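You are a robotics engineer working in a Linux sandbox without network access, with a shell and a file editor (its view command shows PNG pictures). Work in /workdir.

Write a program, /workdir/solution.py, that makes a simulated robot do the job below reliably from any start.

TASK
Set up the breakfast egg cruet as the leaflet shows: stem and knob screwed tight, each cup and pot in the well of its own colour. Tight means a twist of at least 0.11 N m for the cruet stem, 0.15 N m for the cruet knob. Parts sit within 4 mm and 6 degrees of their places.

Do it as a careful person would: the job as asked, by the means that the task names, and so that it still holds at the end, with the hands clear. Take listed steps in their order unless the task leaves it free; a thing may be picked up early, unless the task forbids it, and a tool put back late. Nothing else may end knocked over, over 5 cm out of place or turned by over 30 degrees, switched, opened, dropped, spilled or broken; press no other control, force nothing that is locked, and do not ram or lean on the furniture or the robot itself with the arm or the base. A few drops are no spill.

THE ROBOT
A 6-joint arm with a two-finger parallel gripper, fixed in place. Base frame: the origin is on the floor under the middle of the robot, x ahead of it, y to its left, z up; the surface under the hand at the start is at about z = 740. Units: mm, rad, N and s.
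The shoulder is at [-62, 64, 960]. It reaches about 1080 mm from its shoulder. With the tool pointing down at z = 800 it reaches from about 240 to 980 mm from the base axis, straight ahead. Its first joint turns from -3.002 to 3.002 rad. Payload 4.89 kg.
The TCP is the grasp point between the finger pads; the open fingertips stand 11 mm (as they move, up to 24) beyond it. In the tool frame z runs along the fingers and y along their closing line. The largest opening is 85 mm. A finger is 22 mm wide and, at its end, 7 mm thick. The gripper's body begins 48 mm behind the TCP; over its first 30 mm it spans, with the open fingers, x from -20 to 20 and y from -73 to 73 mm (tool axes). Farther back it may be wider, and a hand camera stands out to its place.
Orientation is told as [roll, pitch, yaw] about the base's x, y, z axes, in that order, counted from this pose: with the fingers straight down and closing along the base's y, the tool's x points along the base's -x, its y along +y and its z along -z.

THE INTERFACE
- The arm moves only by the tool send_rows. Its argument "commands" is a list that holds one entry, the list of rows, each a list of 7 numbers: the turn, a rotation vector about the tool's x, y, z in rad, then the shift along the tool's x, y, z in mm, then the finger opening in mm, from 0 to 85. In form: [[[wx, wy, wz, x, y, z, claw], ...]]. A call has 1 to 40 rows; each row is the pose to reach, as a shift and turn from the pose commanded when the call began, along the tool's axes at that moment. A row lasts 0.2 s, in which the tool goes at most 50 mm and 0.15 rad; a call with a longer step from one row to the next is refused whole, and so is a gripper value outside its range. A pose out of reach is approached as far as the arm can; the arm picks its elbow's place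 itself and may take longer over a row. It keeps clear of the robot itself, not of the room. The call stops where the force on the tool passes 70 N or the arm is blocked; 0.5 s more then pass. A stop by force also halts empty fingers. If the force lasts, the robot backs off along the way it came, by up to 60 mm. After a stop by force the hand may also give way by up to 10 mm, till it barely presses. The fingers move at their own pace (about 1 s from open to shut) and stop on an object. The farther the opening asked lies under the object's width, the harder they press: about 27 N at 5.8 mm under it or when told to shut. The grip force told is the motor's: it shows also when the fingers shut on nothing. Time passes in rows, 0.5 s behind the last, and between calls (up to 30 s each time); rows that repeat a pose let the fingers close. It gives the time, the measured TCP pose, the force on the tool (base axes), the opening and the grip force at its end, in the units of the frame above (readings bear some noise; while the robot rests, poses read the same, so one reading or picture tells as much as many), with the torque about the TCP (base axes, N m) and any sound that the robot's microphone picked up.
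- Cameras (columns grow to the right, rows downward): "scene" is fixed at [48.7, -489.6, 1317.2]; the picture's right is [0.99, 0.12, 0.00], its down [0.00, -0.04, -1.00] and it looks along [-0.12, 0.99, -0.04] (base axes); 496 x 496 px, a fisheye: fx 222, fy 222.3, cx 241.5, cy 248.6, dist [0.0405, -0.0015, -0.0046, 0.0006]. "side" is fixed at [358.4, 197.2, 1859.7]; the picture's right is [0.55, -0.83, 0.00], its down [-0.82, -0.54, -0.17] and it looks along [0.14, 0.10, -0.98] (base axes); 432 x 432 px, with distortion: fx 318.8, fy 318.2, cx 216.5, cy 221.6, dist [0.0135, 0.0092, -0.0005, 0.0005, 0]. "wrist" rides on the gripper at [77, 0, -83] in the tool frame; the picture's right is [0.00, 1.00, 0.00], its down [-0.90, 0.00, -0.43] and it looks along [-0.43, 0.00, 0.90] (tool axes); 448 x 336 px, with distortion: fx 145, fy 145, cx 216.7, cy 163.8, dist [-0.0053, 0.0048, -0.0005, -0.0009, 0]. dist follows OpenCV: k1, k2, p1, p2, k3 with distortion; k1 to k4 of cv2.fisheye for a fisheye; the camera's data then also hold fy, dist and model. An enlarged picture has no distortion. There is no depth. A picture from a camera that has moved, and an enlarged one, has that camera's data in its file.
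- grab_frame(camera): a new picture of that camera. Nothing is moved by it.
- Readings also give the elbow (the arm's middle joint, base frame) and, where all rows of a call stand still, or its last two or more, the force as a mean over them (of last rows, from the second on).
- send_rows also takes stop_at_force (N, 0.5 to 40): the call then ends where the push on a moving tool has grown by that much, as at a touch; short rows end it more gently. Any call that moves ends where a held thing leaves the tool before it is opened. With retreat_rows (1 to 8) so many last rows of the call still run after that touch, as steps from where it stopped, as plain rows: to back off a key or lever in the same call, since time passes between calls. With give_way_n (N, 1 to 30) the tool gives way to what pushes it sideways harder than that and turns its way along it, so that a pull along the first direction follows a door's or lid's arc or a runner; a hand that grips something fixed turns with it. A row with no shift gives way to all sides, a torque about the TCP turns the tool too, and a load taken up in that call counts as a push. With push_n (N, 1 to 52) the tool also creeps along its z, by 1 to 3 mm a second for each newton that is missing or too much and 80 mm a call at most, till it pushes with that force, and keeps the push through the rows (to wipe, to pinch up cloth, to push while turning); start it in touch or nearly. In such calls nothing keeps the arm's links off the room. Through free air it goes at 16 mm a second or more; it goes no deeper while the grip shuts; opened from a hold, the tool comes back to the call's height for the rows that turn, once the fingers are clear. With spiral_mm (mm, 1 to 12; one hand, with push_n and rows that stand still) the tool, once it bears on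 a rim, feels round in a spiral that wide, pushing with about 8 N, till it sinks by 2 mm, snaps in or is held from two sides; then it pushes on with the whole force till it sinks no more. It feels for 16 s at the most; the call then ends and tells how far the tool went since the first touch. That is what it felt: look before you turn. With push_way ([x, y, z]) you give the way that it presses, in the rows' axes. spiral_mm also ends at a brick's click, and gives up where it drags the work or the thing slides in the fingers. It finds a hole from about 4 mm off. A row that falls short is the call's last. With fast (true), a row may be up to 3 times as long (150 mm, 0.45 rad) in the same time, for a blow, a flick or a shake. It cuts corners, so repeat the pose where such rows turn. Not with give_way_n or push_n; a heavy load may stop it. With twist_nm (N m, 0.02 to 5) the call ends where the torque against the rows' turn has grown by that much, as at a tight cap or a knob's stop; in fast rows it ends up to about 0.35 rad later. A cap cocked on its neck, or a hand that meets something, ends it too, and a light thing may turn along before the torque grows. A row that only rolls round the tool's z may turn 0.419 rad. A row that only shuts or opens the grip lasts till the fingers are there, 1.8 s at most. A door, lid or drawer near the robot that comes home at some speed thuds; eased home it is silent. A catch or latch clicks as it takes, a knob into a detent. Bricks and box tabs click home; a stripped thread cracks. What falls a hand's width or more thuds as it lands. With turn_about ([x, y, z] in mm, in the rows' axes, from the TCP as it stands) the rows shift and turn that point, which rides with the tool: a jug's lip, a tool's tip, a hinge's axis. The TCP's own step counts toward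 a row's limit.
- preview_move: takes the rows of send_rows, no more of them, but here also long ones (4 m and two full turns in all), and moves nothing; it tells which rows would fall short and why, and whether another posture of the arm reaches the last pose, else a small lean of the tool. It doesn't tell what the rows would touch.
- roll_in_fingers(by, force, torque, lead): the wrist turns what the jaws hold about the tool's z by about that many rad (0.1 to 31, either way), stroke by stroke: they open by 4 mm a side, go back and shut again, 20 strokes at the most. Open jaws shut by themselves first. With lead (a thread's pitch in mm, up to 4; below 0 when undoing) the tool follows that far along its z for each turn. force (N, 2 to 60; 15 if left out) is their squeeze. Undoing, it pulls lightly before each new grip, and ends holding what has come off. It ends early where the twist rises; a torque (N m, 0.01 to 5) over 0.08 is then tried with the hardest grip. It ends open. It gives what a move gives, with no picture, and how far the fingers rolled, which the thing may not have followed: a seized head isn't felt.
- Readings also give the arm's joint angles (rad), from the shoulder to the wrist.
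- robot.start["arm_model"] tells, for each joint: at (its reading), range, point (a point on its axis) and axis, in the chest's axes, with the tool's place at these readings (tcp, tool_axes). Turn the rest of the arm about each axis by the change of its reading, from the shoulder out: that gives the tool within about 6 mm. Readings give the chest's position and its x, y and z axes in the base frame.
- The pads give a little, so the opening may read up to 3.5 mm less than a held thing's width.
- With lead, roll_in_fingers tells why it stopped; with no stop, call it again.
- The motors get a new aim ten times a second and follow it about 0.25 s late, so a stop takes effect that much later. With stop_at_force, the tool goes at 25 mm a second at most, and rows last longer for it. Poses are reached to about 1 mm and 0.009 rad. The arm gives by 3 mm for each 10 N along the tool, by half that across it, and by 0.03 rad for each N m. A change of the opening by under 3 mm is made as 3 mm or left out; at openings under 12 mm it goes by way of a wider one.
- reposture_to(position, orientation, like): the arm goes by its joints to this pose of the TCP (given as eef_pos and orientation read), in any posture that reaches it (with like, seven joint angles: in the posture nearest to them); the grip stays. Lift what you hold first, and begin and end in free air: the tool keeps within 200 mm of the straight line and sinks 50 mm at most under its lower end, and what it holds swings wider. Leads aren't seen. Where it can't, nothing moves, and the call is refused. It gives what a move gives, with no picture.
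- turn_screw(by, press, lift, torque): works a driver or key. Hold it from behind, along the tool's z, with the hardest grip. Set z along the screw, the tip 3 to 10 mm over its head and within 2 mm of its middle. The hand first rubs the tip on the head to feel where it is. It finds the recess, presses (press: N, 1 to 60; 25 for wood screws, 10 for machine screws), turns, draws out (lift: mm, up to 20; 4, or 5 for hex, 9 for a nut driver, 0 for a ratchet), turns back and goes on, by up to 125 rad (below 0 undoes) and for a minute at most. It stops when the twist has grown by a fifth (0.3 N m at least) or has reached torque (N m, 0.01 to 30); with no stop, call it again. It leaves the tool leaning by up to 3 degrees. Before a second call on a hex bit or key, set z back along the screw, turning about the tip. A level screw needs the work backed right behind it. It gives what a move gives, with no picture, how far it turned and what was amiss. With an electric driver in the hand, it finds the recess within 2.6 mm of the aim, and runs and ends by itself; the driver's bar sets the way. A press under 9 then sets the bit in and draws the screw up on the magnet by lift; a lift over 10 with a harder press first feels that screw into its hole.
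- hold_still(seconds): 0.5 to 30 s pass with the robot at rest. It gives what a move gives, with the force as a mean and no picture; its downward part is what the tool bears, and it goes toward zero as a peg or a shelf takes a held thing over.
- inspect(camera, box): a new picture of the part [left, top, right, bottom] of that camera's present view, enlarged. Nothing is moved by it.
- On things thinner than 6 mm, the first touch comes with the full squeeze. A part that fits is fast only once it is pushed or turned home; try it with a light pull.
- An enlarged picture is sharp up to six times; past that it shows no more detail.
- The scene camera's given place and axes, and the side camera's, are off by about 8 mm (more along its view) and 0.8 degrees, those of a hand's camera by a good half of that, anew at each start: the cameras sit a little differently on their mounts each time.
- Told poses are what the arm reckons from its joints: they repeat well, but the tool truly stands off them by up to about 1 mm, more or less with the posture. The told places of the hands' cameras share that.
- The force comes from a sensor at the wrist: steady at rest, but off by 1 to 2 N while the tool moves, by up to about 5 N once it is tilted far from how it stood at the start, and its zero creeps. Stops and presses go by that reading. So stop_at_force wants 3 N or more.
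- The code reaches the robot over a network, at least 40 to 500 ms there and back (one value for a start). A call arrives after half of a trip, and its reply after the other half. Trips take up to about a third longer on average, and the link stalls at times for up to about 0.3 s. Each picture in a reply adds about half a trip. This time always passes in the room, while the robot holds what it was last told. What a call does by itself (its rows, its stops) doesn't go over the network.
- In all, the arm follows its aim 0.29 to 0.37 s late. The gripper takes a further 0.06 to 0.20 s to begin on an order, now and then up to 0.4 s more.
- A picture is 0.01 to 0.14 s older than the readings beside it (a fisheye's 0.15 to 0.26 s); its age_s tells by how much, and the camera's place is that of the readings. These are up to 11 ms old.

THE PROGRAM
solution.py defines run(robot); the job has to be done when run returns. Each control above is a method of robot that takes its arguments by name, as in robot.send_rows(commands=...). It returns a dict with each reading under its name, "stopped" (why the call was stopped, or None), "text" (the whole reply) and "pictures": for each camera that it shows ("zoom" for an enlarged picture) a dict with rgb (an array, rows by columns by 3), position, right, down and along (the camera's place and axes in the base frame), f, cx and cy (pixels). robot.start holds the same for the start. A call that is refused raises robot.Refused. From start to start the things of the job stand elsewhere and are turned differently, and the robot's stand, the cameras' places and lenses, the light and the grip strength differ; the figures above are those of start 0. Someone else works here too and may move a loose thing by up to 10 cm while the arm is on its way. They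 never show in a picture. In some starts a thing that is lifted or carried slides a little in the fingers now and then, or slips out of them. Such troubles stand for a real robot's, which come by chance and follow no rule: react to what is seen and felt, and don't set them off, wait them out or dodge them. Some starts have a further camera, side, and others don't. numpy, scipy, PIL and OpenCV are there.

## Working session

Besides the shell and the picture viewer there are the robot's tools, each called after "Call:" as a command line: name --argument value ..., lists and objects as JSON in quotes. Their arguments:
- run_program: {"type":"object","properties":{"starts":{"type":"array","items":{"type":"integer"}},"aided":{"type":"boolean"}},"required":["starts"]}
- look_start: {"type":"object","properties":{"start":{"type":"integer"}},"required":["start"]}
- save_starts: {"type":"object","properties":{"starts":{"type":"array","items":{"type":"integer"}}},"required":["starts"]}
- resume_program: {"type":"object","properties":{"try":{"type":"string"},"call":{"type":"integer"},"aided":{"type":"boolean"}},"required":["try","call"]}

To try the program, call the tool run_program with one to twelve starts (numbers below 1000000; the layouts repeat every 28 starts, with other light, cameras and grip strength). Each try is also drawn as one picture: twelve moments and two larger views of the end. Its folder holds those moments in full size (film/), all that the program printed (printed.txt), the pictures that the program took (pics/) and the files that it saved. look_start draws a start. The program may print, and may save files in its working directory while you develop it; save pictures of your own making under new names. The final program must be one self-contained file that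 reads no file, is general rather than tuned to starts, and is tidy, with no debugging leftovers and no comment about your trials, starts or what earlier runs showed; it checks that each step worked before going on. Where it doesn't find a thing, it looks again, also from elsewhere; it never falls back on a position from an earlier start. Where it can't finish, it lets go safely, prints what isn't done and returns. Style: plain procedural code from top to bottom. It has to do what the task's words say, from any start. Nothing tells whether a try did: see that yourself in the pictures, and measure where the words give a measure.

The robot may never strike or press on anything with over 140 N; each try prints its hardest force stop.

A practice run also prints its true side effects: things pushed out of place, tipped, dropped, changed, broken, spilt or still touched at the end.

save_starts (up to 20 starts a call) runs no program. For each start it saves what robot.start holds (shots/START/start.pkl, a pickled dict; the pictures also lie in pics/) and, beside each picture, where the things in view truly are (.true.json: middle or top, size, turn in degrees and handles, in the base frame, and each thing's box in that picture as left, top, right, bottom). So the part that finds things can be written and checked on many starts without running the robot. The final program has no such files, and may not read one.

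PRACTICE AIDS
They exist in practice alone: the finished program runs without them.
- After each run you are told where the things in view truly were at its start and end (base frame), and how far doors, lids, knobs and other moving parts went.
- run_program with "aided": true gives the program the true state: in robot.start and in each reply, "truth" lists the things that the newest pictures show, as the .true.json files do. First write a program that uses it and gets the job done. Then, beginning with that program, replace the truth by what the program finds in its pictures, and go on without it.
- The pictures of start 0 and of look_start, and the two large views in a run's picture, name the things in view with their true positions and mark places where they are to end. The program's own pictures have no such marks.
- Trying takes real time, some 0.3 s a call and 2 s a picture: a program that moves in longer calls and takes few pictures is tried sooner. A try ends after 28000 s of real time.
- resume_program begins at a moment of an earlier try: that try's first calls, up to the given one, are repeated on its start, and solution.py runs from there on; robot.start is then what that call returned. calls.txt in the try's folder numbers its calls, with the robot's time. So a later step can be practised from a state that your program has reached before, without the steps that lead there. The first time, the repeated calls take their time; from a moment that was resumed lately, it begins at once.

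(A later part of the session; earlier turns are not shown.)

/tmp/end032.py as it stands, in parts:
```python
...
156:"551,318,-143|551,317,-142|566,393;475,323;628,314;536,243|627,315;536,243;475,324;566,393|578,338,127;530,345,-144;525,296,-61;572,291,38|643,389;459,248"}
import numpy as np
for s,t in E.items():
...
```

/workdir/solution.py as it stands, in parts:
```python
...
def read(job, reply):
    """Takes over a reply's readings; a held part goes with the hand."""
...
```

Call:
run_program --starts '[157,158,159,160,161,162,163,164,165,166]'

```text
start 157: the program ran to its end; ended at 1661 s after 592 calls; force stops 0; side effects: none; picture: runs/034_start157/film.png
truly, at the start (base frame, mm): cruet base middle [390.0, 446.0, 755.0], turned 26.0 degrees; spoon ring middle [714.0, 423.0, 750.0], turned -42.0 degrees; red egg cup middle [332.0, 680.0, 763.0], turned -20.0 degrees; boiled egg middle [803.0, 471.0, 768.0], turned 66.0 degrees; egg spoon middle [196.0, 910.0, 812.0], turned -40.0 degrees; yellow egg cup middle [118.0, 846.0, 763.0], turned 116.0 degrees; boiled egg middle [482.0, 257.0, 768.0], turned 69.0 degrees; egg spoon middle [238.0, 875.0, 812.0], turned -40.0 degrees; green egg cup middle [209.0, 722.0, 763.0], turned 49.0 degrees; boiled egg middle [806.0, 213.0, 768.0], turned 156.0 degrees; egg spoon middle [279.0, 840.0, 812.0], turned -40.0 degrees; blue egg cup middle [167.0, 525.0, 763.0], turned -115.0 degrees; boiled egg middle [863.0, 366.0, 768.0], turned 174.0 degrees; egg spoon middle [320.0, 805.0, 812.0], turned -40.0 degrees; salt pot middle [424.0, 946.0, 770.0], turned -171.0 degrees; pepper pot middle [386.0, 879.0, 770.0], turned -17.0 degrees
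truly, at the end (base frame, mm): cruet base middle [391.0, 448.0, 755.0], turned 26.0 degrees; spoon ring middle [390.0, 448.0, 858.0], turned -59.0 degrees; red egg cup middle [361.0, 377.0, 773.0], turned -35.0 degrees; boiled egg middle [464.0, 430.0, 804.0], turned -165.0 degrees; egg spoon middle [374.0, 477.0, 844.0], turned -155.0 degrees; yellow egg cup middle [465.0, 429.0, 773.0], turned -176.0 degrees; boiled egg middle [421.0, 519.0, 804.0], turned -45.0 degrees; egg spoon middle [419.0, 464.0, 844.0], turned 116.0 degrees; green egg cup middle [317.0, 468.0, 773.0], turned -11.0 degrees; boiled egg middle [360.0, 376.0, 804.0], turned -129.0 degrees; egg spoon middle [360.0, 431.0, 844.0], turned -64.0 degrees; blue egg cup middle [421.0, 518.0, 773.0], turned 88.0 degrees; boiled egg middle [318.0, 469.0, 804.0], turned 130.0 degrees; egg spoon middle [408.0, 419.0, 844.0], turned 26.0 degrees; salt pot middle [286.0, 398.0, 780.0], turned 167.0 degrees; pepper pot middle [495.0, 499.0, 780.0], turned 34.0 degrees
Trouble with the black pot: it slipped out of the fingers.
Trouble with the black pot: it slipped out of the fingers.
The cruet is set up.

start 158: the program ran to its end; ended at 1243 s after 501 calls; force stops 0; side effects: none; picture: runs/034_start158/film.png
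truly, at the start (base frame, mm): cruet base middle [518.0, 458.0, 755.0], turned -146.0 degrees; spoon ring middle [945.0, 419.0, 750.0], turned -97.0 degrees; red egg cup middle [398.0, 750.0, 763.0], turned 135.0 degrees; boiled egg middle [756.0, 33.0, 768.0], turned -150.0 degrees; egg spoon middle [399.0, 889.0, 812.0], turned -46.0 degrees; yellow egg cup middle [680.0, 640.0, 763.0], turned -103.0 degrees; boiled egg middle [745.0, 544.0, 768.0], turned 21.0 degrees; egg spoon middle [437.0, 850.0, 812.0], turned -46.0 degrees; green egg cup middle [491.0, 672.0, 763.0], turned -157.0 degrees; boiled egg middle [831.0, 62.0, 768.0], turned -175.0 degrees; egg spoon middle [474.0, 811.0, 812.0], turned -46.0 degrees; blue egg cup middle [347.0, 531.0, 763.0], turned 58.0 degrees; boiled egg middle [647.0, 353.0, 768.0], turned -40.0 degrees; egg spoon middle [512.0, 772.0, 812.0], turned -46.0 degrees; salt pot middle [247.0, 489.0, 770.0], turned 80.0 degrees; pepper pot middle [243.0, 699.0, 770.0], turned 32.0 degrees
truly, at the end (base frame, mm): cruet base middle [516.0, 459.0, 755.0], turned -147.0 degrees; spoon ring middle [516.0, 458.0, 858.0], turned -56.0 degrees; red egg cup middle [537.0, 533.0, 773.0], turned -8.0 degrees; boiled egg middle [440.0, 469.0, 804.0], turned -164.0 degrees; egg spoon middle [535.0, 431.0, 844.0], turned 33.0 degrees; yellow egg cup middle [440.0, 469.0, 773.0], turned -125.0 degrees; boiled egg middle [592.0, 450.0, 804.0], turned 146.0 degrees; egg spoon middle [497.0, 487.0, 844.0], turned -148.0 degrees; green egg cup middle [592.0, 449.0, 773.0], turned -53.0 degrees; boiled egg middle [537.0, 533.0, 804.0], turned 104.0 degrees; egg spoon middle [544.0, 476.0, 844.0], turned 122.0 degrees; blue egg cup middle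 [495.0, 385.0, 773.0], turned 58.0 degrees; boiled egg middle [495.0, 386.0, 804.0], turned 27.0 degrees; egg spoon middle [486.0, 440.0, 844.0], turned -57.0 degrees; salt pot middle [612.0, 523.0, 780.0], turned 43.0 degrees; pepper pot middle [419.0, 395.0, 780.0], turned -5.0 degrees
The cruet is set up.

start 159: the program ran to its end; ended at 1263 s after 466 calls; force stops 0; side effects: none; picture: runs/034_start159/film.png
truly, at the start (base frame, mm): cruet base middle [627.0, 282.0, 755.0], turned -154.0 degrees; spoon ring middle [901.0, 244.0, 750.0], turned -26.0 degrees; red egg cup middle [393.0, 404.0, 763.0], turned 7.0 degrees; boiled egg middle [843.0, -170.0, 768.0], turned 60.0 degrees; egg spoon middle [498.0, 641.0, 812.0], turned -45.0 degrees; yellow egg cup middle [473.0, 755.0, 763.0], turned -162.0 degrees; boiled egg middle [688.0, 42.0, 768.0], turned -79.0 degrees; egg spoon middle [536.0, 602.0, 812.0], turned -45.0 degrees; green egg cup middle [256.0, 393.0, 763.0], turned 52.0 degrees; boiled egg middle [787.0, -34.0, 768.0], turned 17.0 degrees; egg spoon middle [574.0, 564.0, 812.0], turned -45.0 degrees; blue egg cup middle [253.0, 502.0, 763.0], turned 127.0 degrees; boiled egg middle [1013.0, 61.0, 768.0], turned -172.0 degrees; egg spoon middle [612.0, 526.0, 812.0], turned -45.0 degrees; salt pot middle [472.0, 442.0, 770.0], turned 9.0 degrees; pepper pot middle [595.0, 657.0, 770.0], turned 97.0 degrees
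truly, at the end (base frame, mm): cruet base middle [627.0, 282.0, 755.0], turned -154.0 degrees; spoon ring middle [627.0, 282.0, 858.0], turned 28.0 degrees; red egg cup middle [657.0, 352.0, 773.0], turned -121.0 degrees; boiled egg middle [657.0, 351.0, 804.0], turned -17.0 degrees; egg spoon middle [657.0, 297.0, 844.0], turned 116.0 degrees; yellow egg cup middle [553.0, 302.0, 773.0], turned 153.0 degrees; boiled egg middle [597.0, 211.0, 804.0], turned 9.0 degrees; egg spoon middle [611.0, 312.0, 844.0], turned -155.0 degrees; green egg cup middle [701.0, 263.0, 773.0], turned 149.0 degrees; boiled egg middle [702.0, 263.0, 804.0], turned -177.0 degrees; egg spoon middle [644.0, 252.0, 844.0], turned 27.0 degrees; blue egg cup middle [597.0, 212.0, 773.0], turned 120.0 degrees; boiled egg middle [552.0, 301.0, 804.0], turned -162.0 degrees; egg spoon middle [597.0, 265.0, 844.0], turned -63.0 degrees; salt pot middle [732.0, 332.0, 780.0], turned -21.0 degrees; pepper pot middle [522.0, 231.0, 780.0], turned -165.0 degrees
The cruet is set up.

start 160: the program ran to its end; ended at 1152 s after 477 calls; force stops 0; side effects: none; picture: runs/034_start160/film.png
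truly, at the start (base frame, mm): cruet base middle [549.0, 276.0, 755.0], turned 32.0 degrees; spoon ring middle [869.0, 271.0, 750.0], turned -35.0 degrees; red egg cup middle [403.0, 522.0, 763.0], turned 64.0 degrees; boiled egg middle [751.0, 408.0, 768.0], turned -106.0 degrees; egg spoon middle [454.0, 715.0, 812.0], turned -46.0 degrees; yellow egg cup middle [312.0, 636.0, 763.0], turned -170.0 degrees; boiled egg middle [624.0, 100.0, 768.0], turned -45.0 degrees; egg spoon middle [492.0, 676.0, 812.0], turned -46.0 degrees; green egg cup middle [409.0, 382.0, 763.0], turned -131.0 degrees; boiled egg middle [908.0, 129.0, 768.0], turned 70.0 degrees; egg spoon middle [529.0, 637.0, 812.0], turned -46.0 degrees; blue egg cup middle [614.0, 511.0, 763.0], turned 87.0 degrees; boiled egg middle [763.0, -39.0, 768.0], turned 173.0 degrees; egg spoon middle [566.0, 598.0, 812.0], turned -46.0 degrees; salt pot middle [485.0, 547.0, 770.0], turned -78.0 degrees; pepper pot middle [241.0, 715.0, 770.0], turned -16.0 degrees
truly, at the end (base frame, mm): cruet base middle [550.0, 276.0, 755.0], turned 32.0 degrees; spoon ring middle [549.0, 275.0, 858.0], turned 34.0 degrees; red egg cup middle [528.0, 202.0, 773.0], turned 71.0 degrees; boiled egg middle [475.0, 287.0, 804.0], turned -123.0 degrees; egg spoon middle [577.0, 295.0, 844.0], turned 122.0 degrees; yellow egg cup middle [626.0, 265.0, 773.0], turned -81.0 degrees; boiled egg middle [573.0, 349.0, 804.0], turned -135.0 degrees; egg spoon middle [530.0, 304.0, 844.0], turned -147.0 degrees; green egg cup middle [475.0, 287.0, 773.0], turned -146.0 degrees; boiled egg middle [528.0, 202.0, 804.0], turned 124.0 degrees; egg spoon middle [569.0, 248.0, 844.0], turned 33.0 degrees; blue egg cup middle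 [573.0, 348.0, 773.0], turned -3.0 degrees; boiled egg middle [626.0, 265.0, 804.0], turned -156.0 degrees; egg spoon middle [521.0, 257.0, 844.0], turned -57.0 degrees; salt pot middle [452.0, 214.0, 780.0], turned -107.0 degrees; pepper pot middle [649.0, 339.0, 780.0], turned -68.0 degrees
The cruet is set up.

start 161: the program ran to its end; ended at 1115 s after 461 calls; force stops 0; side effects: none; picture: runs/034_start161/film.png
truly, at the start (base frame, mm): cruet base middle [581.0, 285.0, 755.0], turned 48.0 degrees; spoon ring middle [906.0, 234.0, 750.0], turned 141.0 degrees; red egg cup middle [306.0, 282.0, 763.0], turned 10.0 degrees; boiled egg middle [607.0, 114.0, 768.0], turned 26.0 degrees; egg spoon middle [388.0, 739.0, 812.0], turned -46.0 degrees; yellow egg cup middle [303.0, 689.0, 763.0], turned -58.0 degrees; boiled egg middle [1000.0, 198.0, 768.0], turned 57.0 degrees; egg spoon middle [425.0, 700.0, 812.0], turned -46.0 degrees; green egg cup middle [431.0, 344.0, 763.0], turned -66.0 degrees; boiled egg middle [880.0, -70.0, 768.0], turned 52.0 degrees; egg spoon middle [463.0, 661.0, 812.0], turned -46.0 degrees; blue egg cup middle [590.0, 498.0, 763.0], turned 33.0 degrees; boiled egg middle [668.0, -25.0, 768.0], turned 4.0 degrees; egg spoon middle [500.0, 623.0, 812.0], turned -46.0 degrees; salt pot middle [413.0, 553.0, 770.0], turned 14.0 degrees; pepper pot middle [210.0, 561.0, 770.0], turned -27.0 degrees
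truly, at the end (base frame, mm): cruet base middle [580.0, 286.0, 755.0], turned 49.0 degrees; spoon ring middle [581.0, 286.0, 858.0], turned -131.0 degrees; red egg cup middle [580.0, 210.0, 773.0], turned 47.0 degrees; boiled egg middle [504.0, 276.0, 804.0], turned 17.0 degrees; egg spoon middle [603.0, 311.0, 844.0], turned 138.0 degrees; yellow egg cup middle [656.0, 297.0, 773.0], turned 47.0 degrees; boiled egg middle [655.0, 296.0, 804.0], turned -148.0 degrees; egg spoon middle [554.0, 308.0, 844.0], turned -132.0 degrees; green egg cup middle [504.0, 276.0, 773.0], turned -81.0 degrees; boiled egg middle [580.0, 210.0, 804.0], turned 174.0 degrees; egg spoon middle [558.0, 260.0, 844.0], turned -40.0 degrees; blue egg cup middle [580.0, 363.0, 773.0], turned -64.0 degrees; boiled egg middle [580.0, 363.0, 804.0], turned -58.0 degrees; egg spoon middle [605.0, 263.0, 844.0], turned 49.0 degrees; salt pot middle [502.0, 198.0, 780.0], turned -23.0 degrees; pepper pot middle [656.0, 373.0, 780.0], turned -65.0 degrees
The cruet is set up.

start 162: the program ran to its end; ended at 1344 s after 525 calls; force stops 0; side effects: none; picture: runs/034_start162/film.png
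truly, at the start (base frame, mm): cruet base middle [640.0, 270.0, 755.0], turned -136.0 degrees; spoon ring middle [1020.0, 285.0, 750.0], turned -39.0 degrees; red egg cup middle [625.0, 474.0, 763.0], turned -114.0 degrees; boiled egg middle [1000.0, 33.0, 768.0], turned -89.0 degrees; egg spoon middle [392.0, 698.0, 812.0], turned -42.0 degrees; yellow egg cup middle [335.0, 564.0, 763.0], turned -58.0 degrees; boiled egg middle [833.0, 23.0, 768.0], turned 120.0 degrees; egg spoon middle [432.0, 663.0, 812.0], turned -42.0 degrees; green egg cup middle [770.0, 489.0, 763.0], turned -63.0 degrees; boiled egg middle [846.0, 397.0, 768.0], turned -64.0 degrees; egg spoon middle [473.0, 627.0, 812.0], turned -42.0 degrees; blue egg cup middle [436.0, 380.0, 763.0], turned 8.0 degrees; boiled egg middle [685.0, 60.0, 768.0], turned -60.0 degrees; egg spoon middle [513.0, 591.0, 812.0], turned -42.0 degrees; salt pot middle [526.0, 720.0, 770.0], turned 129.0 degrees; pepper pot middle [313.0, 408.0, 770.0], turned 166.0 degrees
truly, at the end (base frame, mm): cruet base middle [639.0, 271.0, 755.0], turned -136.0 degrees; spoon ring middle [639.0, 271.0, 858.0], turned -46.0 degrees; red egg cup middle [646.0, 347.0, 773.0], turned 141.0 degrees; boiled egg middle [645.0, 347.0, 804.0], turned -153.0 degrees; egg spoon middle [664.0, 294.0, 844.0], turned 134.0 degrees; yellow egg cup middle [563.0, 267.0, 773.0], turned -96.0 degrees; boiled egg middle [716.0, 276.0, 804.0], turned -66.0 degrees; egg spoon middle [615.0, 295.0, 844.0], turned -137.0 degrees; green egg cup middle [716.0, 275.0, 773.0], turned 80.0 degrees; boiled egg middle [563.0, 267.0, 804.0], turned -54.0 degrees; egg spoon middle [615.0, 247.0, 844.0], turned -45.0 degrees; blue egg cup middle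 [633.0, 195.0, 773.0], turned 38.0 degrees; boiled egg middle [633.0, 195.0, 804.0], turned -65.0 degrees; egg spoon middle [662.0, 247.0, 844.0], turned 45.0 degrees; salt pot middle [724.0, 351.0, 780.0], turned 129.0 degrees; pepper pot middle [556.0, 190.0, 780.0], turned 128.0 degrees
The cruet is set up.

start 163: the program ran to its end; ended at 1235 s after 476 calls; force stops 0; side effects: none; picture: runs/034_start163/film.png
truly, at the start (base frame, mm): cruet base middle [472.0, 325.0, 755.0], turned 65.0 degrees; spoon ring middle [781.0, 374.0, 750.0], turned -48.0 degrees; red egg cup middle [392.0, 499.0, 763.0], turned -78.0 degrees; boiled egg middle [885.0, 35.0, 768.0], turned 6.0 degrees; egg spoon middle [416.0, 743.0, 812.0], turned -45.0 degrees; yellow egg cup middle [308.0, 759.0, 763.0], turned -49.0 degrees; boiled egg middle [652.0, 189.0, 768.0], turned -14.0 degrees; egg spoon middle [454.0, 705.0, 812.0], turned -45.0 degrees; green egg cup middle [680.0, 428.0, 763.0], turned 30.0 degrees; boiled egg middle [685.0, 47.0, 768.0], turned -56.0 degrees; egg spoon middle [492.0, 666.0, 812.0], turned -45.0 degrees; blue egg cup middle [620.0, 545.0, 763.0], turned 71.0 degrees; boiled egg middle [959.0, 231.0, 768.0], turned 120.0 degrees; egg spoon middle [530.0, 628.0, 812.0], turned -45.0 degrees; salt pot middle [278.0, 508.0, 770.0], turned -122.0 degrees; pepper pot middle [572.0, 765.0, 770.0], turned -121.0 degrees
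truly, at the end (base frame, mm): cruet base middle [471.0, 326.0, 755.0], turned 65.0 degrees; spoon ring middle [471.0, 325.0, 858.0], turned -26.0 degrees; red egg cup middle [493.0, 253.0, 773.0], turned -33.0 degrees; boiled egg middle [402.0, 293.0, 804.0], turned 63.0 degrees; egg spoon middle [486.0, 355.0, 844.0], turned 155.0 degrees; yellow egg cup middle [540.0, 357.0, 773.0], turned 123.0 degrees; boiled egg middle [450.0, 399.0, 804.0], turned -110.0 degrees; egg spoon middle [440.0, 341.0, 844.0], turned -115.0 degrees; green egg cup middle [402.0, 294.0, 773.0], turned 22.0 degrees; boiled egg middle [541.0, 357.0, 804.0], turned 141.0 degrees; egg spoon middle [502.0, 311.0, 844.0], turned 66.0 degrees; blue egg cup middle [451.0, 399.0, 773.0], turned -19.0 degrees; boiled egg middle [492.0, 253.0, 804.0], turned -166.0 degrees; egg spoon middle [457.0, 294.0, 844.0], turned -24.0 degrees; salt pot middle [423.0, 220.0, 780.0], turned -159.0 degrees; pepper pot middle [520.0, 431.0, 780.0], turned -129.0 degrees
The cruet is set up.

start 164: the program ran to its end; ended at 1230 s after 492 calls; force stops 0; side effects: none; picture: runs/034_start164/film.png
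truly, at the start (base frame, mm): cruet base middle [583.0, 280.0, 755.0], turned 42.0 degrees; spoon ring middle [1005.0, 345.0, 750.0], turned 96.0 degrees; red egg cup middle [693.0, 508.0, 763.0], turned 92.0 degrees; boiled egg middle [819.0, 332.0, 768.0], turned 174.0 degrees; egg spoon middle [470.0, 681.0, 812.0], turned -34.0 degrees; yellow egg cup middle [386.0, 424.0, 763.0], turned -81.0 degrees; boiled egg middle [1019.0, 107.0, 768.0], turned -126.0 degrees; egg spoon middle [515.0, 651.0, 812.0], turned -34.0 degrees; green egg cup middle [425.0, 791.0, 763.0], turned -179.0 degrees; boiled egg middle [737.0, 230.0, 768.0], turned -83.0 degrees; egg spoon middle [560.0, 620.0, 812.0], turned -34.0 degrees; blue egg cup middle [539.0, 443.0, 763.0], turned 131.0 degrees; boiled egg middle [746.0, 431.0, 768.0], turned -99.0 degrees; egg spoon middle [605.0, 590.0, 812.0], turned -34.0 degrees; salt pot middle [377.0, 692.0, 770.0], turned 46.0 degrees; pepper pot middle [461.0, 538.0, 770.0], turned 134.0 degrees
truly, at the end (base frame, mm): cruet base middle [583.0, 282.0, 755.0], turned 43.0 degrees; spoon ring middle [584.0, 282.0, 858.0], turned 131.0 degrees; red egg cup middle [573.0, 206.0, 773.0], turned 123.0 degrees; boiled egg middle [659.0, 285.0, 804.0], turned -35.0 degrees; egg spoon middle [609.0, 304.0, 844.0], turned 133.0 degrees; yellow egg cup middle [659.0, 285.0, 773.0], turned 39.0 degrees; boiled egg middle [573.0, 207.0, 804.0], turned -69.0 degrees; egg spoon middle [561.0, 308.0, 844.0], turned -137.0 degrees; green egg cup middle [506.0, 279.0, 773.0], turned 135.0 degrees; boiled egg middle [506.0, 279.0, 804.0], turned -68.0 degrees; egg spoon middle [558.0, 259.0, 844.0], turned -46.0 degrees; blue egg cup middle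 [593.0, 357.0, 773.0], turned 26.0 degrees; boiled egg middle [592.0, 358.0, 804.0], turned 126.0 degrees; egg spoon middle [606.0, 257.0, 844.0], turned 44.0 degrees; salt pot middle [498.0, 203.0, 780.0], turned 17.0 degrees; pepper pot middle [669.0, 360.0, 780.0], turned 111.0 degrees
The cruet is set up.

start 165: the program ran to its end; ended at 1124 s after 465 calls; force stops 0; side effects: none; picture: runs/034_start165/film.png
truly, at the start (base frame, mm): cruet base middle [524.0, 282.0, 755.0], turned -134.0 degrees; spoon ring middle [1002.0, -77.0, 750.0], turned -74.0 degrees; red egg cup middle [561.0, 652.0, 763.0], turned -72.0 degrees; boiled egg middle [849.0, 203.0, 768.0], turned 129.0 degrees; egg spoon middle [427.0, 641.0, 812.0], turned -45.0 degrees; yellow egg cup middle [286.0, 582.0, 763.0], turned 26.0 degrees; boiled egg middle [688.0, 196.0, 768.0], turned -68.0 degrees; egg spoon middle [465.0, 602.0, 812.0], turned -45.0 degrees; green egg cup middle [403.0, 491.0, 763.0], turned 43.0 degrees; boiled egg middle [582.0, 121.0, 768.0], turned -2.0 degrees; egg spoon middle [503.0, 564.0, 812.0], turned -45.0 degrees; blue egg cup middle [310.0, 302.0, 763.0], turned 36.0 degrees; boiled egg middle [966.0, 118.0, 768.0], turned 11.0 degrees; egg spoon middle [542.0, 526.0, 812.0], turned -45.0 degrees; salt pot middle [368.0, 367.0, 770.0], turned -37.0 degrees; pepper pot middle [255.0, 514.0, 770.0], turned -135.0 degrees
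truly, at the end (base frame, mm): cruet base middle [525.0, 283.0, 755.0], turned -134.0 degrees; spoon ring middle [525.0, 282.0, 858.0], turned -44.0 degrees; red egg cup middle [529.0, 359.0, 773.0], turned -148.0 degrees; boiled egg middle [449.0, 276.0, 804.0], turned 144.0 degrees; egg spoon middle [549.0, 307.0, 844.0], turned 135.0 degrees; yellow egg cup middle [449.0, 277.0, 773.0], turned -12.0 degrees; boiled egg middle [520.0, 206.0, 804.0], turned -8.0 degrees; egg spoon middle [500.0, 306.0, 844.0], turned -135.0 degrees; green egg cup middle [601.0, 290.0, 773.0], turned 163.0 degrees; boiled egg middle [529.0, 358.0, 804.0], turned -77.0 degrees; egg spoon middle [501.0, 258.0, 844.0], turned -44.0 degrees; blue egg cup middle [521.0, 206.0, 773.0], turned 74.0 degrees; boiled egg middle [600.0, 289.0, 804.0], turned 177.0 degrees; egg spoon middle [549.0, 259.0, 844.0], turned 47.0 degrees; salt pot middle [606.0, 365.0, 780.0], turned -45.0 degrees; pepper pot middle [445.0, 199.0, 780.0], turned 180.0 degrees
The cruet is set up.

start 166: the program ran to its end; ended at 1395 s after 537 calls; force stops 0; side effects: none; picture: runs/034_start166/film.png
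truly, at the start (base frame, mm): cruet base middle [466.0, 216.0, 755.0], turned -141.0 degrees; spoon ring middle [829.0, 271.0, 750.0], turned -147.0 degrees; red egg cup middle [175.0, 340.0, 763.0], turned -53.0 degrees; boiled egg middle [649.0, 339.0, 768.0], turned 10.0 degrees; egg spoon middle [263.0, 722.0, 812.0], turned -44.0 degrees; yellow egg cup middle [437.0, 776.0, 763.0], turned 2.0 degrees; boiled egg middle [732.0, -15.0, 768.0], turned -151.0 degrees; egg spoon middle [302.0, 685.0, 812.0], turned -44.0 degrees; green egg cup middle [444.0, 474.0, 763.0], turned -89.0 degrees; boiled egg middle [907.0, 31.0, 768.0], turned -179.0 degrees; egg spoon middle [340.0, 647.0, 812.0], turned -44.0 degrees; blue egg cup middle [219.0, 633.0, 763.0], turned -33.0 degrees; boiled egg middle [577.0, 67.0, 768.0], turned 60.0 degrees; egg spoon middle [379.0, 610.0, 812.0], turned -44.0 degrees; salt pot middle [356.0, 434.0, 770.0], turned 69.0 degrees; pepper pot middle [614.0, 492.0, 770.0], turned -15.0 degrees
truly, at the end (base frame, mm): cruet base middle [464.0, 217.0, 755.0], turned -141.0 degrees; spoon ring middle [464.0, 217.0, 858.0], turned -140.0 degrees; red egg cup middle [477.0, 291.0, 773.0], turned 172.0 degrees; boiled egg middle [450.0, 141.0, 804.0], turned 54.0 degrees; egg spoon middle [490.0, 239.0, 844.0], turned 129.0 degrees; yellow egg cup middle [388.0, 219.0, 773.0], turned -36.0 degrees; boiled egg middle [539.0, 214.0, 804.0], turned 24.0 degrees; egg spoon middle [441.0, 244.0, 844.0], turned -142.0 degrees; green egg cup middle [539.0, 214.0, 773.0], turned 30.0 degrees; boiled egg middle [478.0, 292.0, 804.0], turned 108.0 degrees; egg spoon middle [438.0, 195.0, 844.0], turned -50.0 degrees; blue egg cup middle [450.0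, 142.0, 773.0], turned -40.0 degrees; boiled egg middle [389.0, 220.0, 804.0], turned 85.0 degrees; egg spoon middle [485.0, 191.0, 844.0], turned 39.0 degrees; salt pot middle [554.0, 289.0, 780.0], turned 47.0 degrees; pepper pot middle [372.0, 144.0, 780.0], turned -45.0 degrees
The cruet is set up.
```

```bash
cd /workdir && cat score.py && python3 - <<'EOF'
s=open('/tmp/end032.py').read()
a=s.index('E={'); b=s.index('import numpy')
E='''E={157:"391,448,26|390,448,-59|361,377;465,429;317,468;421,518|464,430;421,519;360,376;318,469|374,477,-155;419,464,116;360,431,-64;408,419,26|286,398;495,499",
158:"516,459,-147|516,458,-56|537,533;440,469;592,449;495,385|440,469;592,450;537,533;495,386|535,431,33;497,487,-148;544,476,122;486,440,-57|612,523;419,395",
159:"627,282,-154|627,282,28|657,352;553,302;701,263;597,212|657,351;597,211;702,263;552,301|657,297,116;611,312,-155;644,252,27;597,265,-63|732,332;522,231",
160:"550,276,32|549,275,34|528,202;626,265;475,287;573,348|475,287;573,349;528,202;626,265|577,295,122;530,304,-147;569,248,33;521,257,-57|452,214;649,339",
161:"580,286,49|581,286,-131|580,210;656,297;504,276;580,363|504,276;655,296;580,210;580,363|603,311,138;554,308,-132;558,260,-40;605,263,49|502,198;656,373",
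162:"639,271,-136|639,271,-46|646,347;563,267;716,275;633,195|645,347;716,276;563,267;633,195|664,294,134;615,295,-137;615,247,-45;662,247,45|724,351;556,190",
163:"471,326,65|471,325,-26|493,253;540,357;402,294;451,399|402,293;450,399;541,357;492,253|486,355,155;440,341,-115;502,311,66;457,294,-24|423,220;520,431",
164:"583,282,43|584,282,131|573,206;659,285;506,279;593,357|659,285;573,207;506,279;592,358|609,304,133;561,308,-137;558,259,-46;606,257,44|498,203;669,360",
165:"525,283,-134|525,282,-44|529,359;449,277;601,290;521,206|449,276;520,206;529,358;600,289|549,307,135;500,306,-135;501,258,-44;549,259,47|606,365;445,199",
166:"464,217,-141|464,217,-140|477,291;388,219;539,214;450,142|450,141;539,214;478,292;389,220|490,239,129;441,244,-142;438,195,-50;485,191,39|554,289;372,144"}
'''
open('/tmp/end034.py','w').write(s[:a]+E+s[b:])
EOF
python3 /tmp/end034.py; cmp solution.py runs/034_start157/solution.py && echo identical; python3 - <<'EOF'
from PIL import Image
import glob
print(sorted(glob.glob('/workdir/runs/034_start157/film/*')))
im=Image.open('/workdir/runs/034_start157/film.png'); print(im.size)
EOF
```

```text
"""end errors of aided runs: worst (mm, tilt, yaw) per kind"""
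import ast,sys,numpy as np,glob
def wrap(a,p): return (a+p/2)%p-p/2
def score(T):
    b=[t for t in T if t[0]=='cruet base'][0]; a=np.radians(b[3]); R=np.array([[np.cos(a),-np.sin(a),0],[np.sin(a),np.cos(a),0],[0,0,1]])
    W=[(58,-50),(58,50),(-58,50),(-58,-50)]; H=[(34,0),(0,34),(-34,0),(0,-34)]
    P={'ring':[(0,0,103)],'cup':[(*w,18) for w in W],'egg':[(*w,49) for w in W],'pot':[(116,0,25),(-116,0,25)],'spoon':[(*h,89) for h in H]}
    out={}
    for n,c,tilt,yaw in T:
        k=n.split()[-1]
        if k not in P: continue
        q=(np.array(c)-b[1])@R; p=min(P[k],key=lambda p:np.linalg.norm(q-p)); e=np.linalg.norm(q-p)
        y=wrap(yaw-b[3],90) if k=='ring' else wrap(yaw-b[3]-np.degrees(np.arctan2(p[1],p[0]))-90,360) if k=='spoon' else 0
        out.setdefault(k,[]).append((e,tilt or 0,y))
    bad=any(e>4 or t>6 or abs(y)>6 for v in out.values() for e,t,y in v)
    return ('BAD ' if bad else 'ok  ')+' | '.join('%s%d %.1f t%d'%(k,len(v),max(x[0] for x in v),max(x[1] for x in v))+(' y'+','.join('%d'%round(x[2]) for x in v) if k in('ring','spoon') else '') for k,v in out.items())
if __name__=='__main__':
  for run in sys.argv[1:]:
    for d in sorted(glob.glob(f'/workdir/runs/{run}*')):
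        L=open(d+'/truths.txt').readlines()
        if L: print(d.split('/')[-1],score(ast.literal_eval(L[-1].split(' ',1)[1])))
157 ok  ring1 1.0 t0 y5 | cup4 0.7 t0 | egg4 1.8 t0 | spoon4 2.8 t0 y-1,0,0,0 | pot2 1.1 t0 [(-1, -1), (1, -1), (-1, 1), (1, 1), (-1, 0), (1, 0)]
158 ok  ring1 1.0 t0 y1 | cup4 0.6 t0 | egg4 1.4 t0 | spoon4 1.6 t0 y0,-1,-1,0 | pot2 1.5 t0 [(-1, -1), (1, -1), (-1, 1), (1, 1), (-1, 0), (1, 0)]
159 ok  ring1 0.0 t0 y2 | cup4 0.5 t0 | egg4 1.4 t0 | spoon4 2.2 t0 y0,-1,1,1 | pot2 1.1 t0 [(-1, -1), (1, -1), (-1, 1), (1, 1), (-1, 0), (1, 0)]
160 ok  ring1 1.4 t0 y2 | cup4 1.2 t0 | egg4 1.1 t0 | spoon4 2.2 t0 y0,1,1,1 | pot2 1.7 t0 [(-1, -1), (1, -1), (-1, 1), (1, 1), (-1, 0), (1, 0)]
161 ok  ring1 1.0 t0 y0 | cup4 1.0 t0 | egg4 1.2 t0 | spoon4 1.0 t0 y-1,-1,1,0 | pot2 2.0 t0 [(-1, -1), (1, -1), (-1, 1), (1, 1), (-1, 0), (1, 0)]
162 ok  ring1 0.0 t0 y0 | cup4 1.0 t0 | egg4 1.0 t0 | spoon4 0.8 t0 y0,-1,1,1 | pot2 1.7 t0 [(-1, -1), (1, -1), (-1, 1), (1, 1), (-1, 0), (1, 0)]
163 ok  ring1 1.0 t0 y-1 | cup4 1.4 t0 | egg4 1.8 t0 | spoon4 1.9 t0 y0,0,1,1 | pot2 1.3 t0 [(-1, -1), (1, -1), (-1, 1), (1, 1), (-1, 0), (1, 0)]
164 ok  ring1 1.0 t0 y-2 | cup4 2.0 t0 | egg4 2.0 t0 | spoon4 1.6 t0 y0,0,1,1 | pot2 1.6 t0 [(-1, -1), (1, -1), (-1, 1), (1, 1), (-1, 0), (1, 0)]
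165 ok  ring1 1.0 t0 y0 | cup4 1.0 t0 | egg4 1.6 t0 | spoon4 0.8 t0 y-1,-1,0,1 | pot2 1.5 t0 [(-1, -1), (1, -1), (-1, 1), (1, 1), (-1, 0), (1, 0)]
166 ok  ring1 0.0 t0 y1 | cup4 1.7 t0 | egg4 1.7 t0 | spoon4 1.7 t0 y0,-1,1,0 | pot2 1.9 t0 [(-1, -1), (1, -1), (-1, 1), (1, 1), (-1, 0), (1, 0)]
identical
['/workdir/runs/034_start157/film/00_0s.png', '/workdir/runs/034_start157/film/01_34s.png', '/workdir/runs/034_start157/film/02_74s.png', '/workdir/runs/034_start157/film/03_126s.png', '/workdir/runs/034_start157/film/04_244s.png', '/workdir/runs/034_start157/film/05_328s.png', '/workdir/runs/034_start157/film/06_564s.png', '/workdir/runs/034_start157/film/07_701s.png', '/workdir/runs/034_start157/film/08_974s.png', '/workdir/runs/034_start157/film/09_1206s.png', '/workdir/runs/034_start157/film/10_1567s.png', '/workdir/runs/034_start157/film/11_1661s.png']
(1280, 1000)
```

View /workdir/runs/034_start157/film.png

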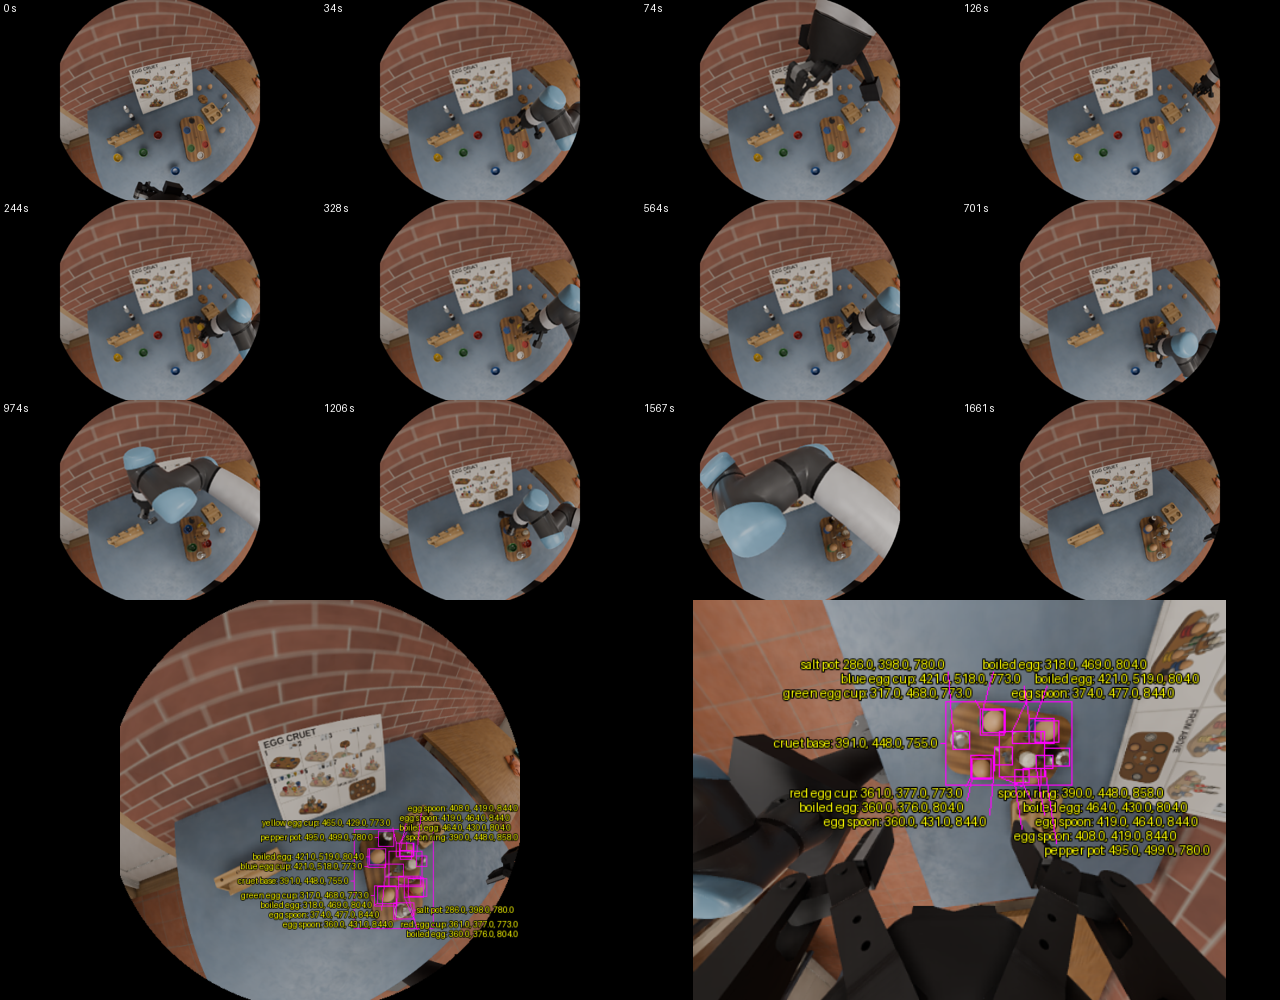

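```bash
cd /workdir && ls runs/034_start157/pics | tail -8; python3 - <<'EOF'
from PIL import Image, ImageDraw
import glob
W=Image.new('RGB',(4*400,3*300))
for i,s in enumerate(range(157,167)):
    fs=sorted(glob.glob(f'/workdir/runs/034_start{s}/pics/*.png'),key=lambda f:int(f.split('/')[-1].split('_')[0]))
    fs=[f for f in fs if 'zoom' in f]
    im=Image.open(fs[-18]).convert('RGB'); im.thumbnail((400,300)); ImageDraw.Draw(im).text((4,4),str(s),fill='yellow')
    W.paste(im,(i%4*400,i//4*300))
W.save('/workdir/v/end034.png')
EOF
```

```text
638_zoom.json
638_zoom.png
639_zoom.json
639_zoom.png
640_zoom.json
640_zoom.png
641_zoom.json
641_zoom.png
```

View /workdir/v/end034.png

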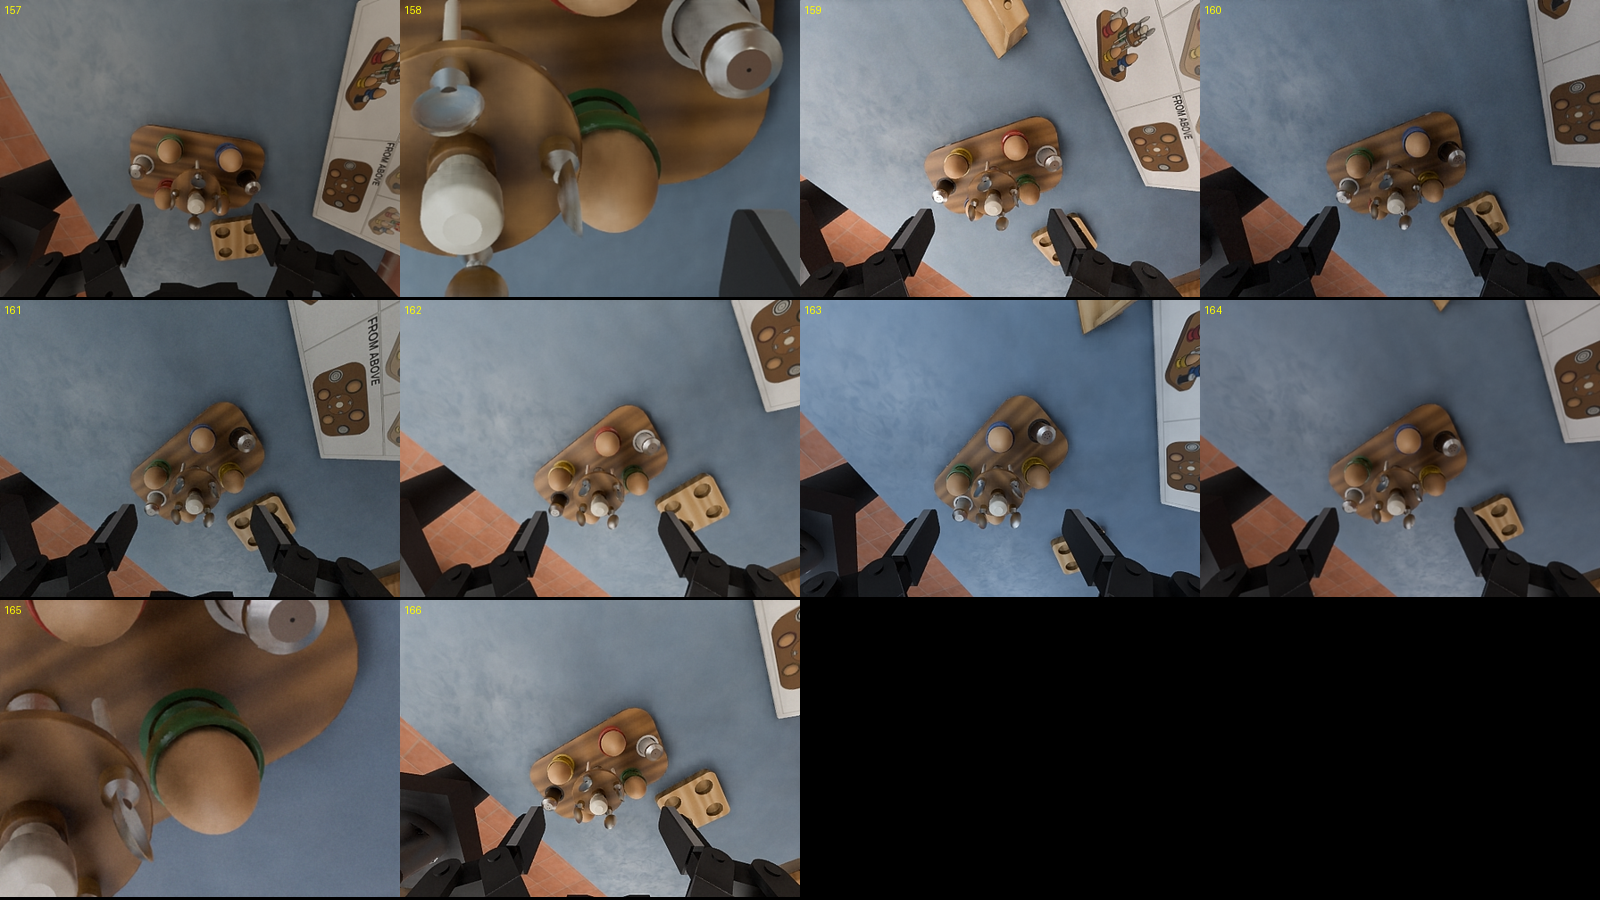

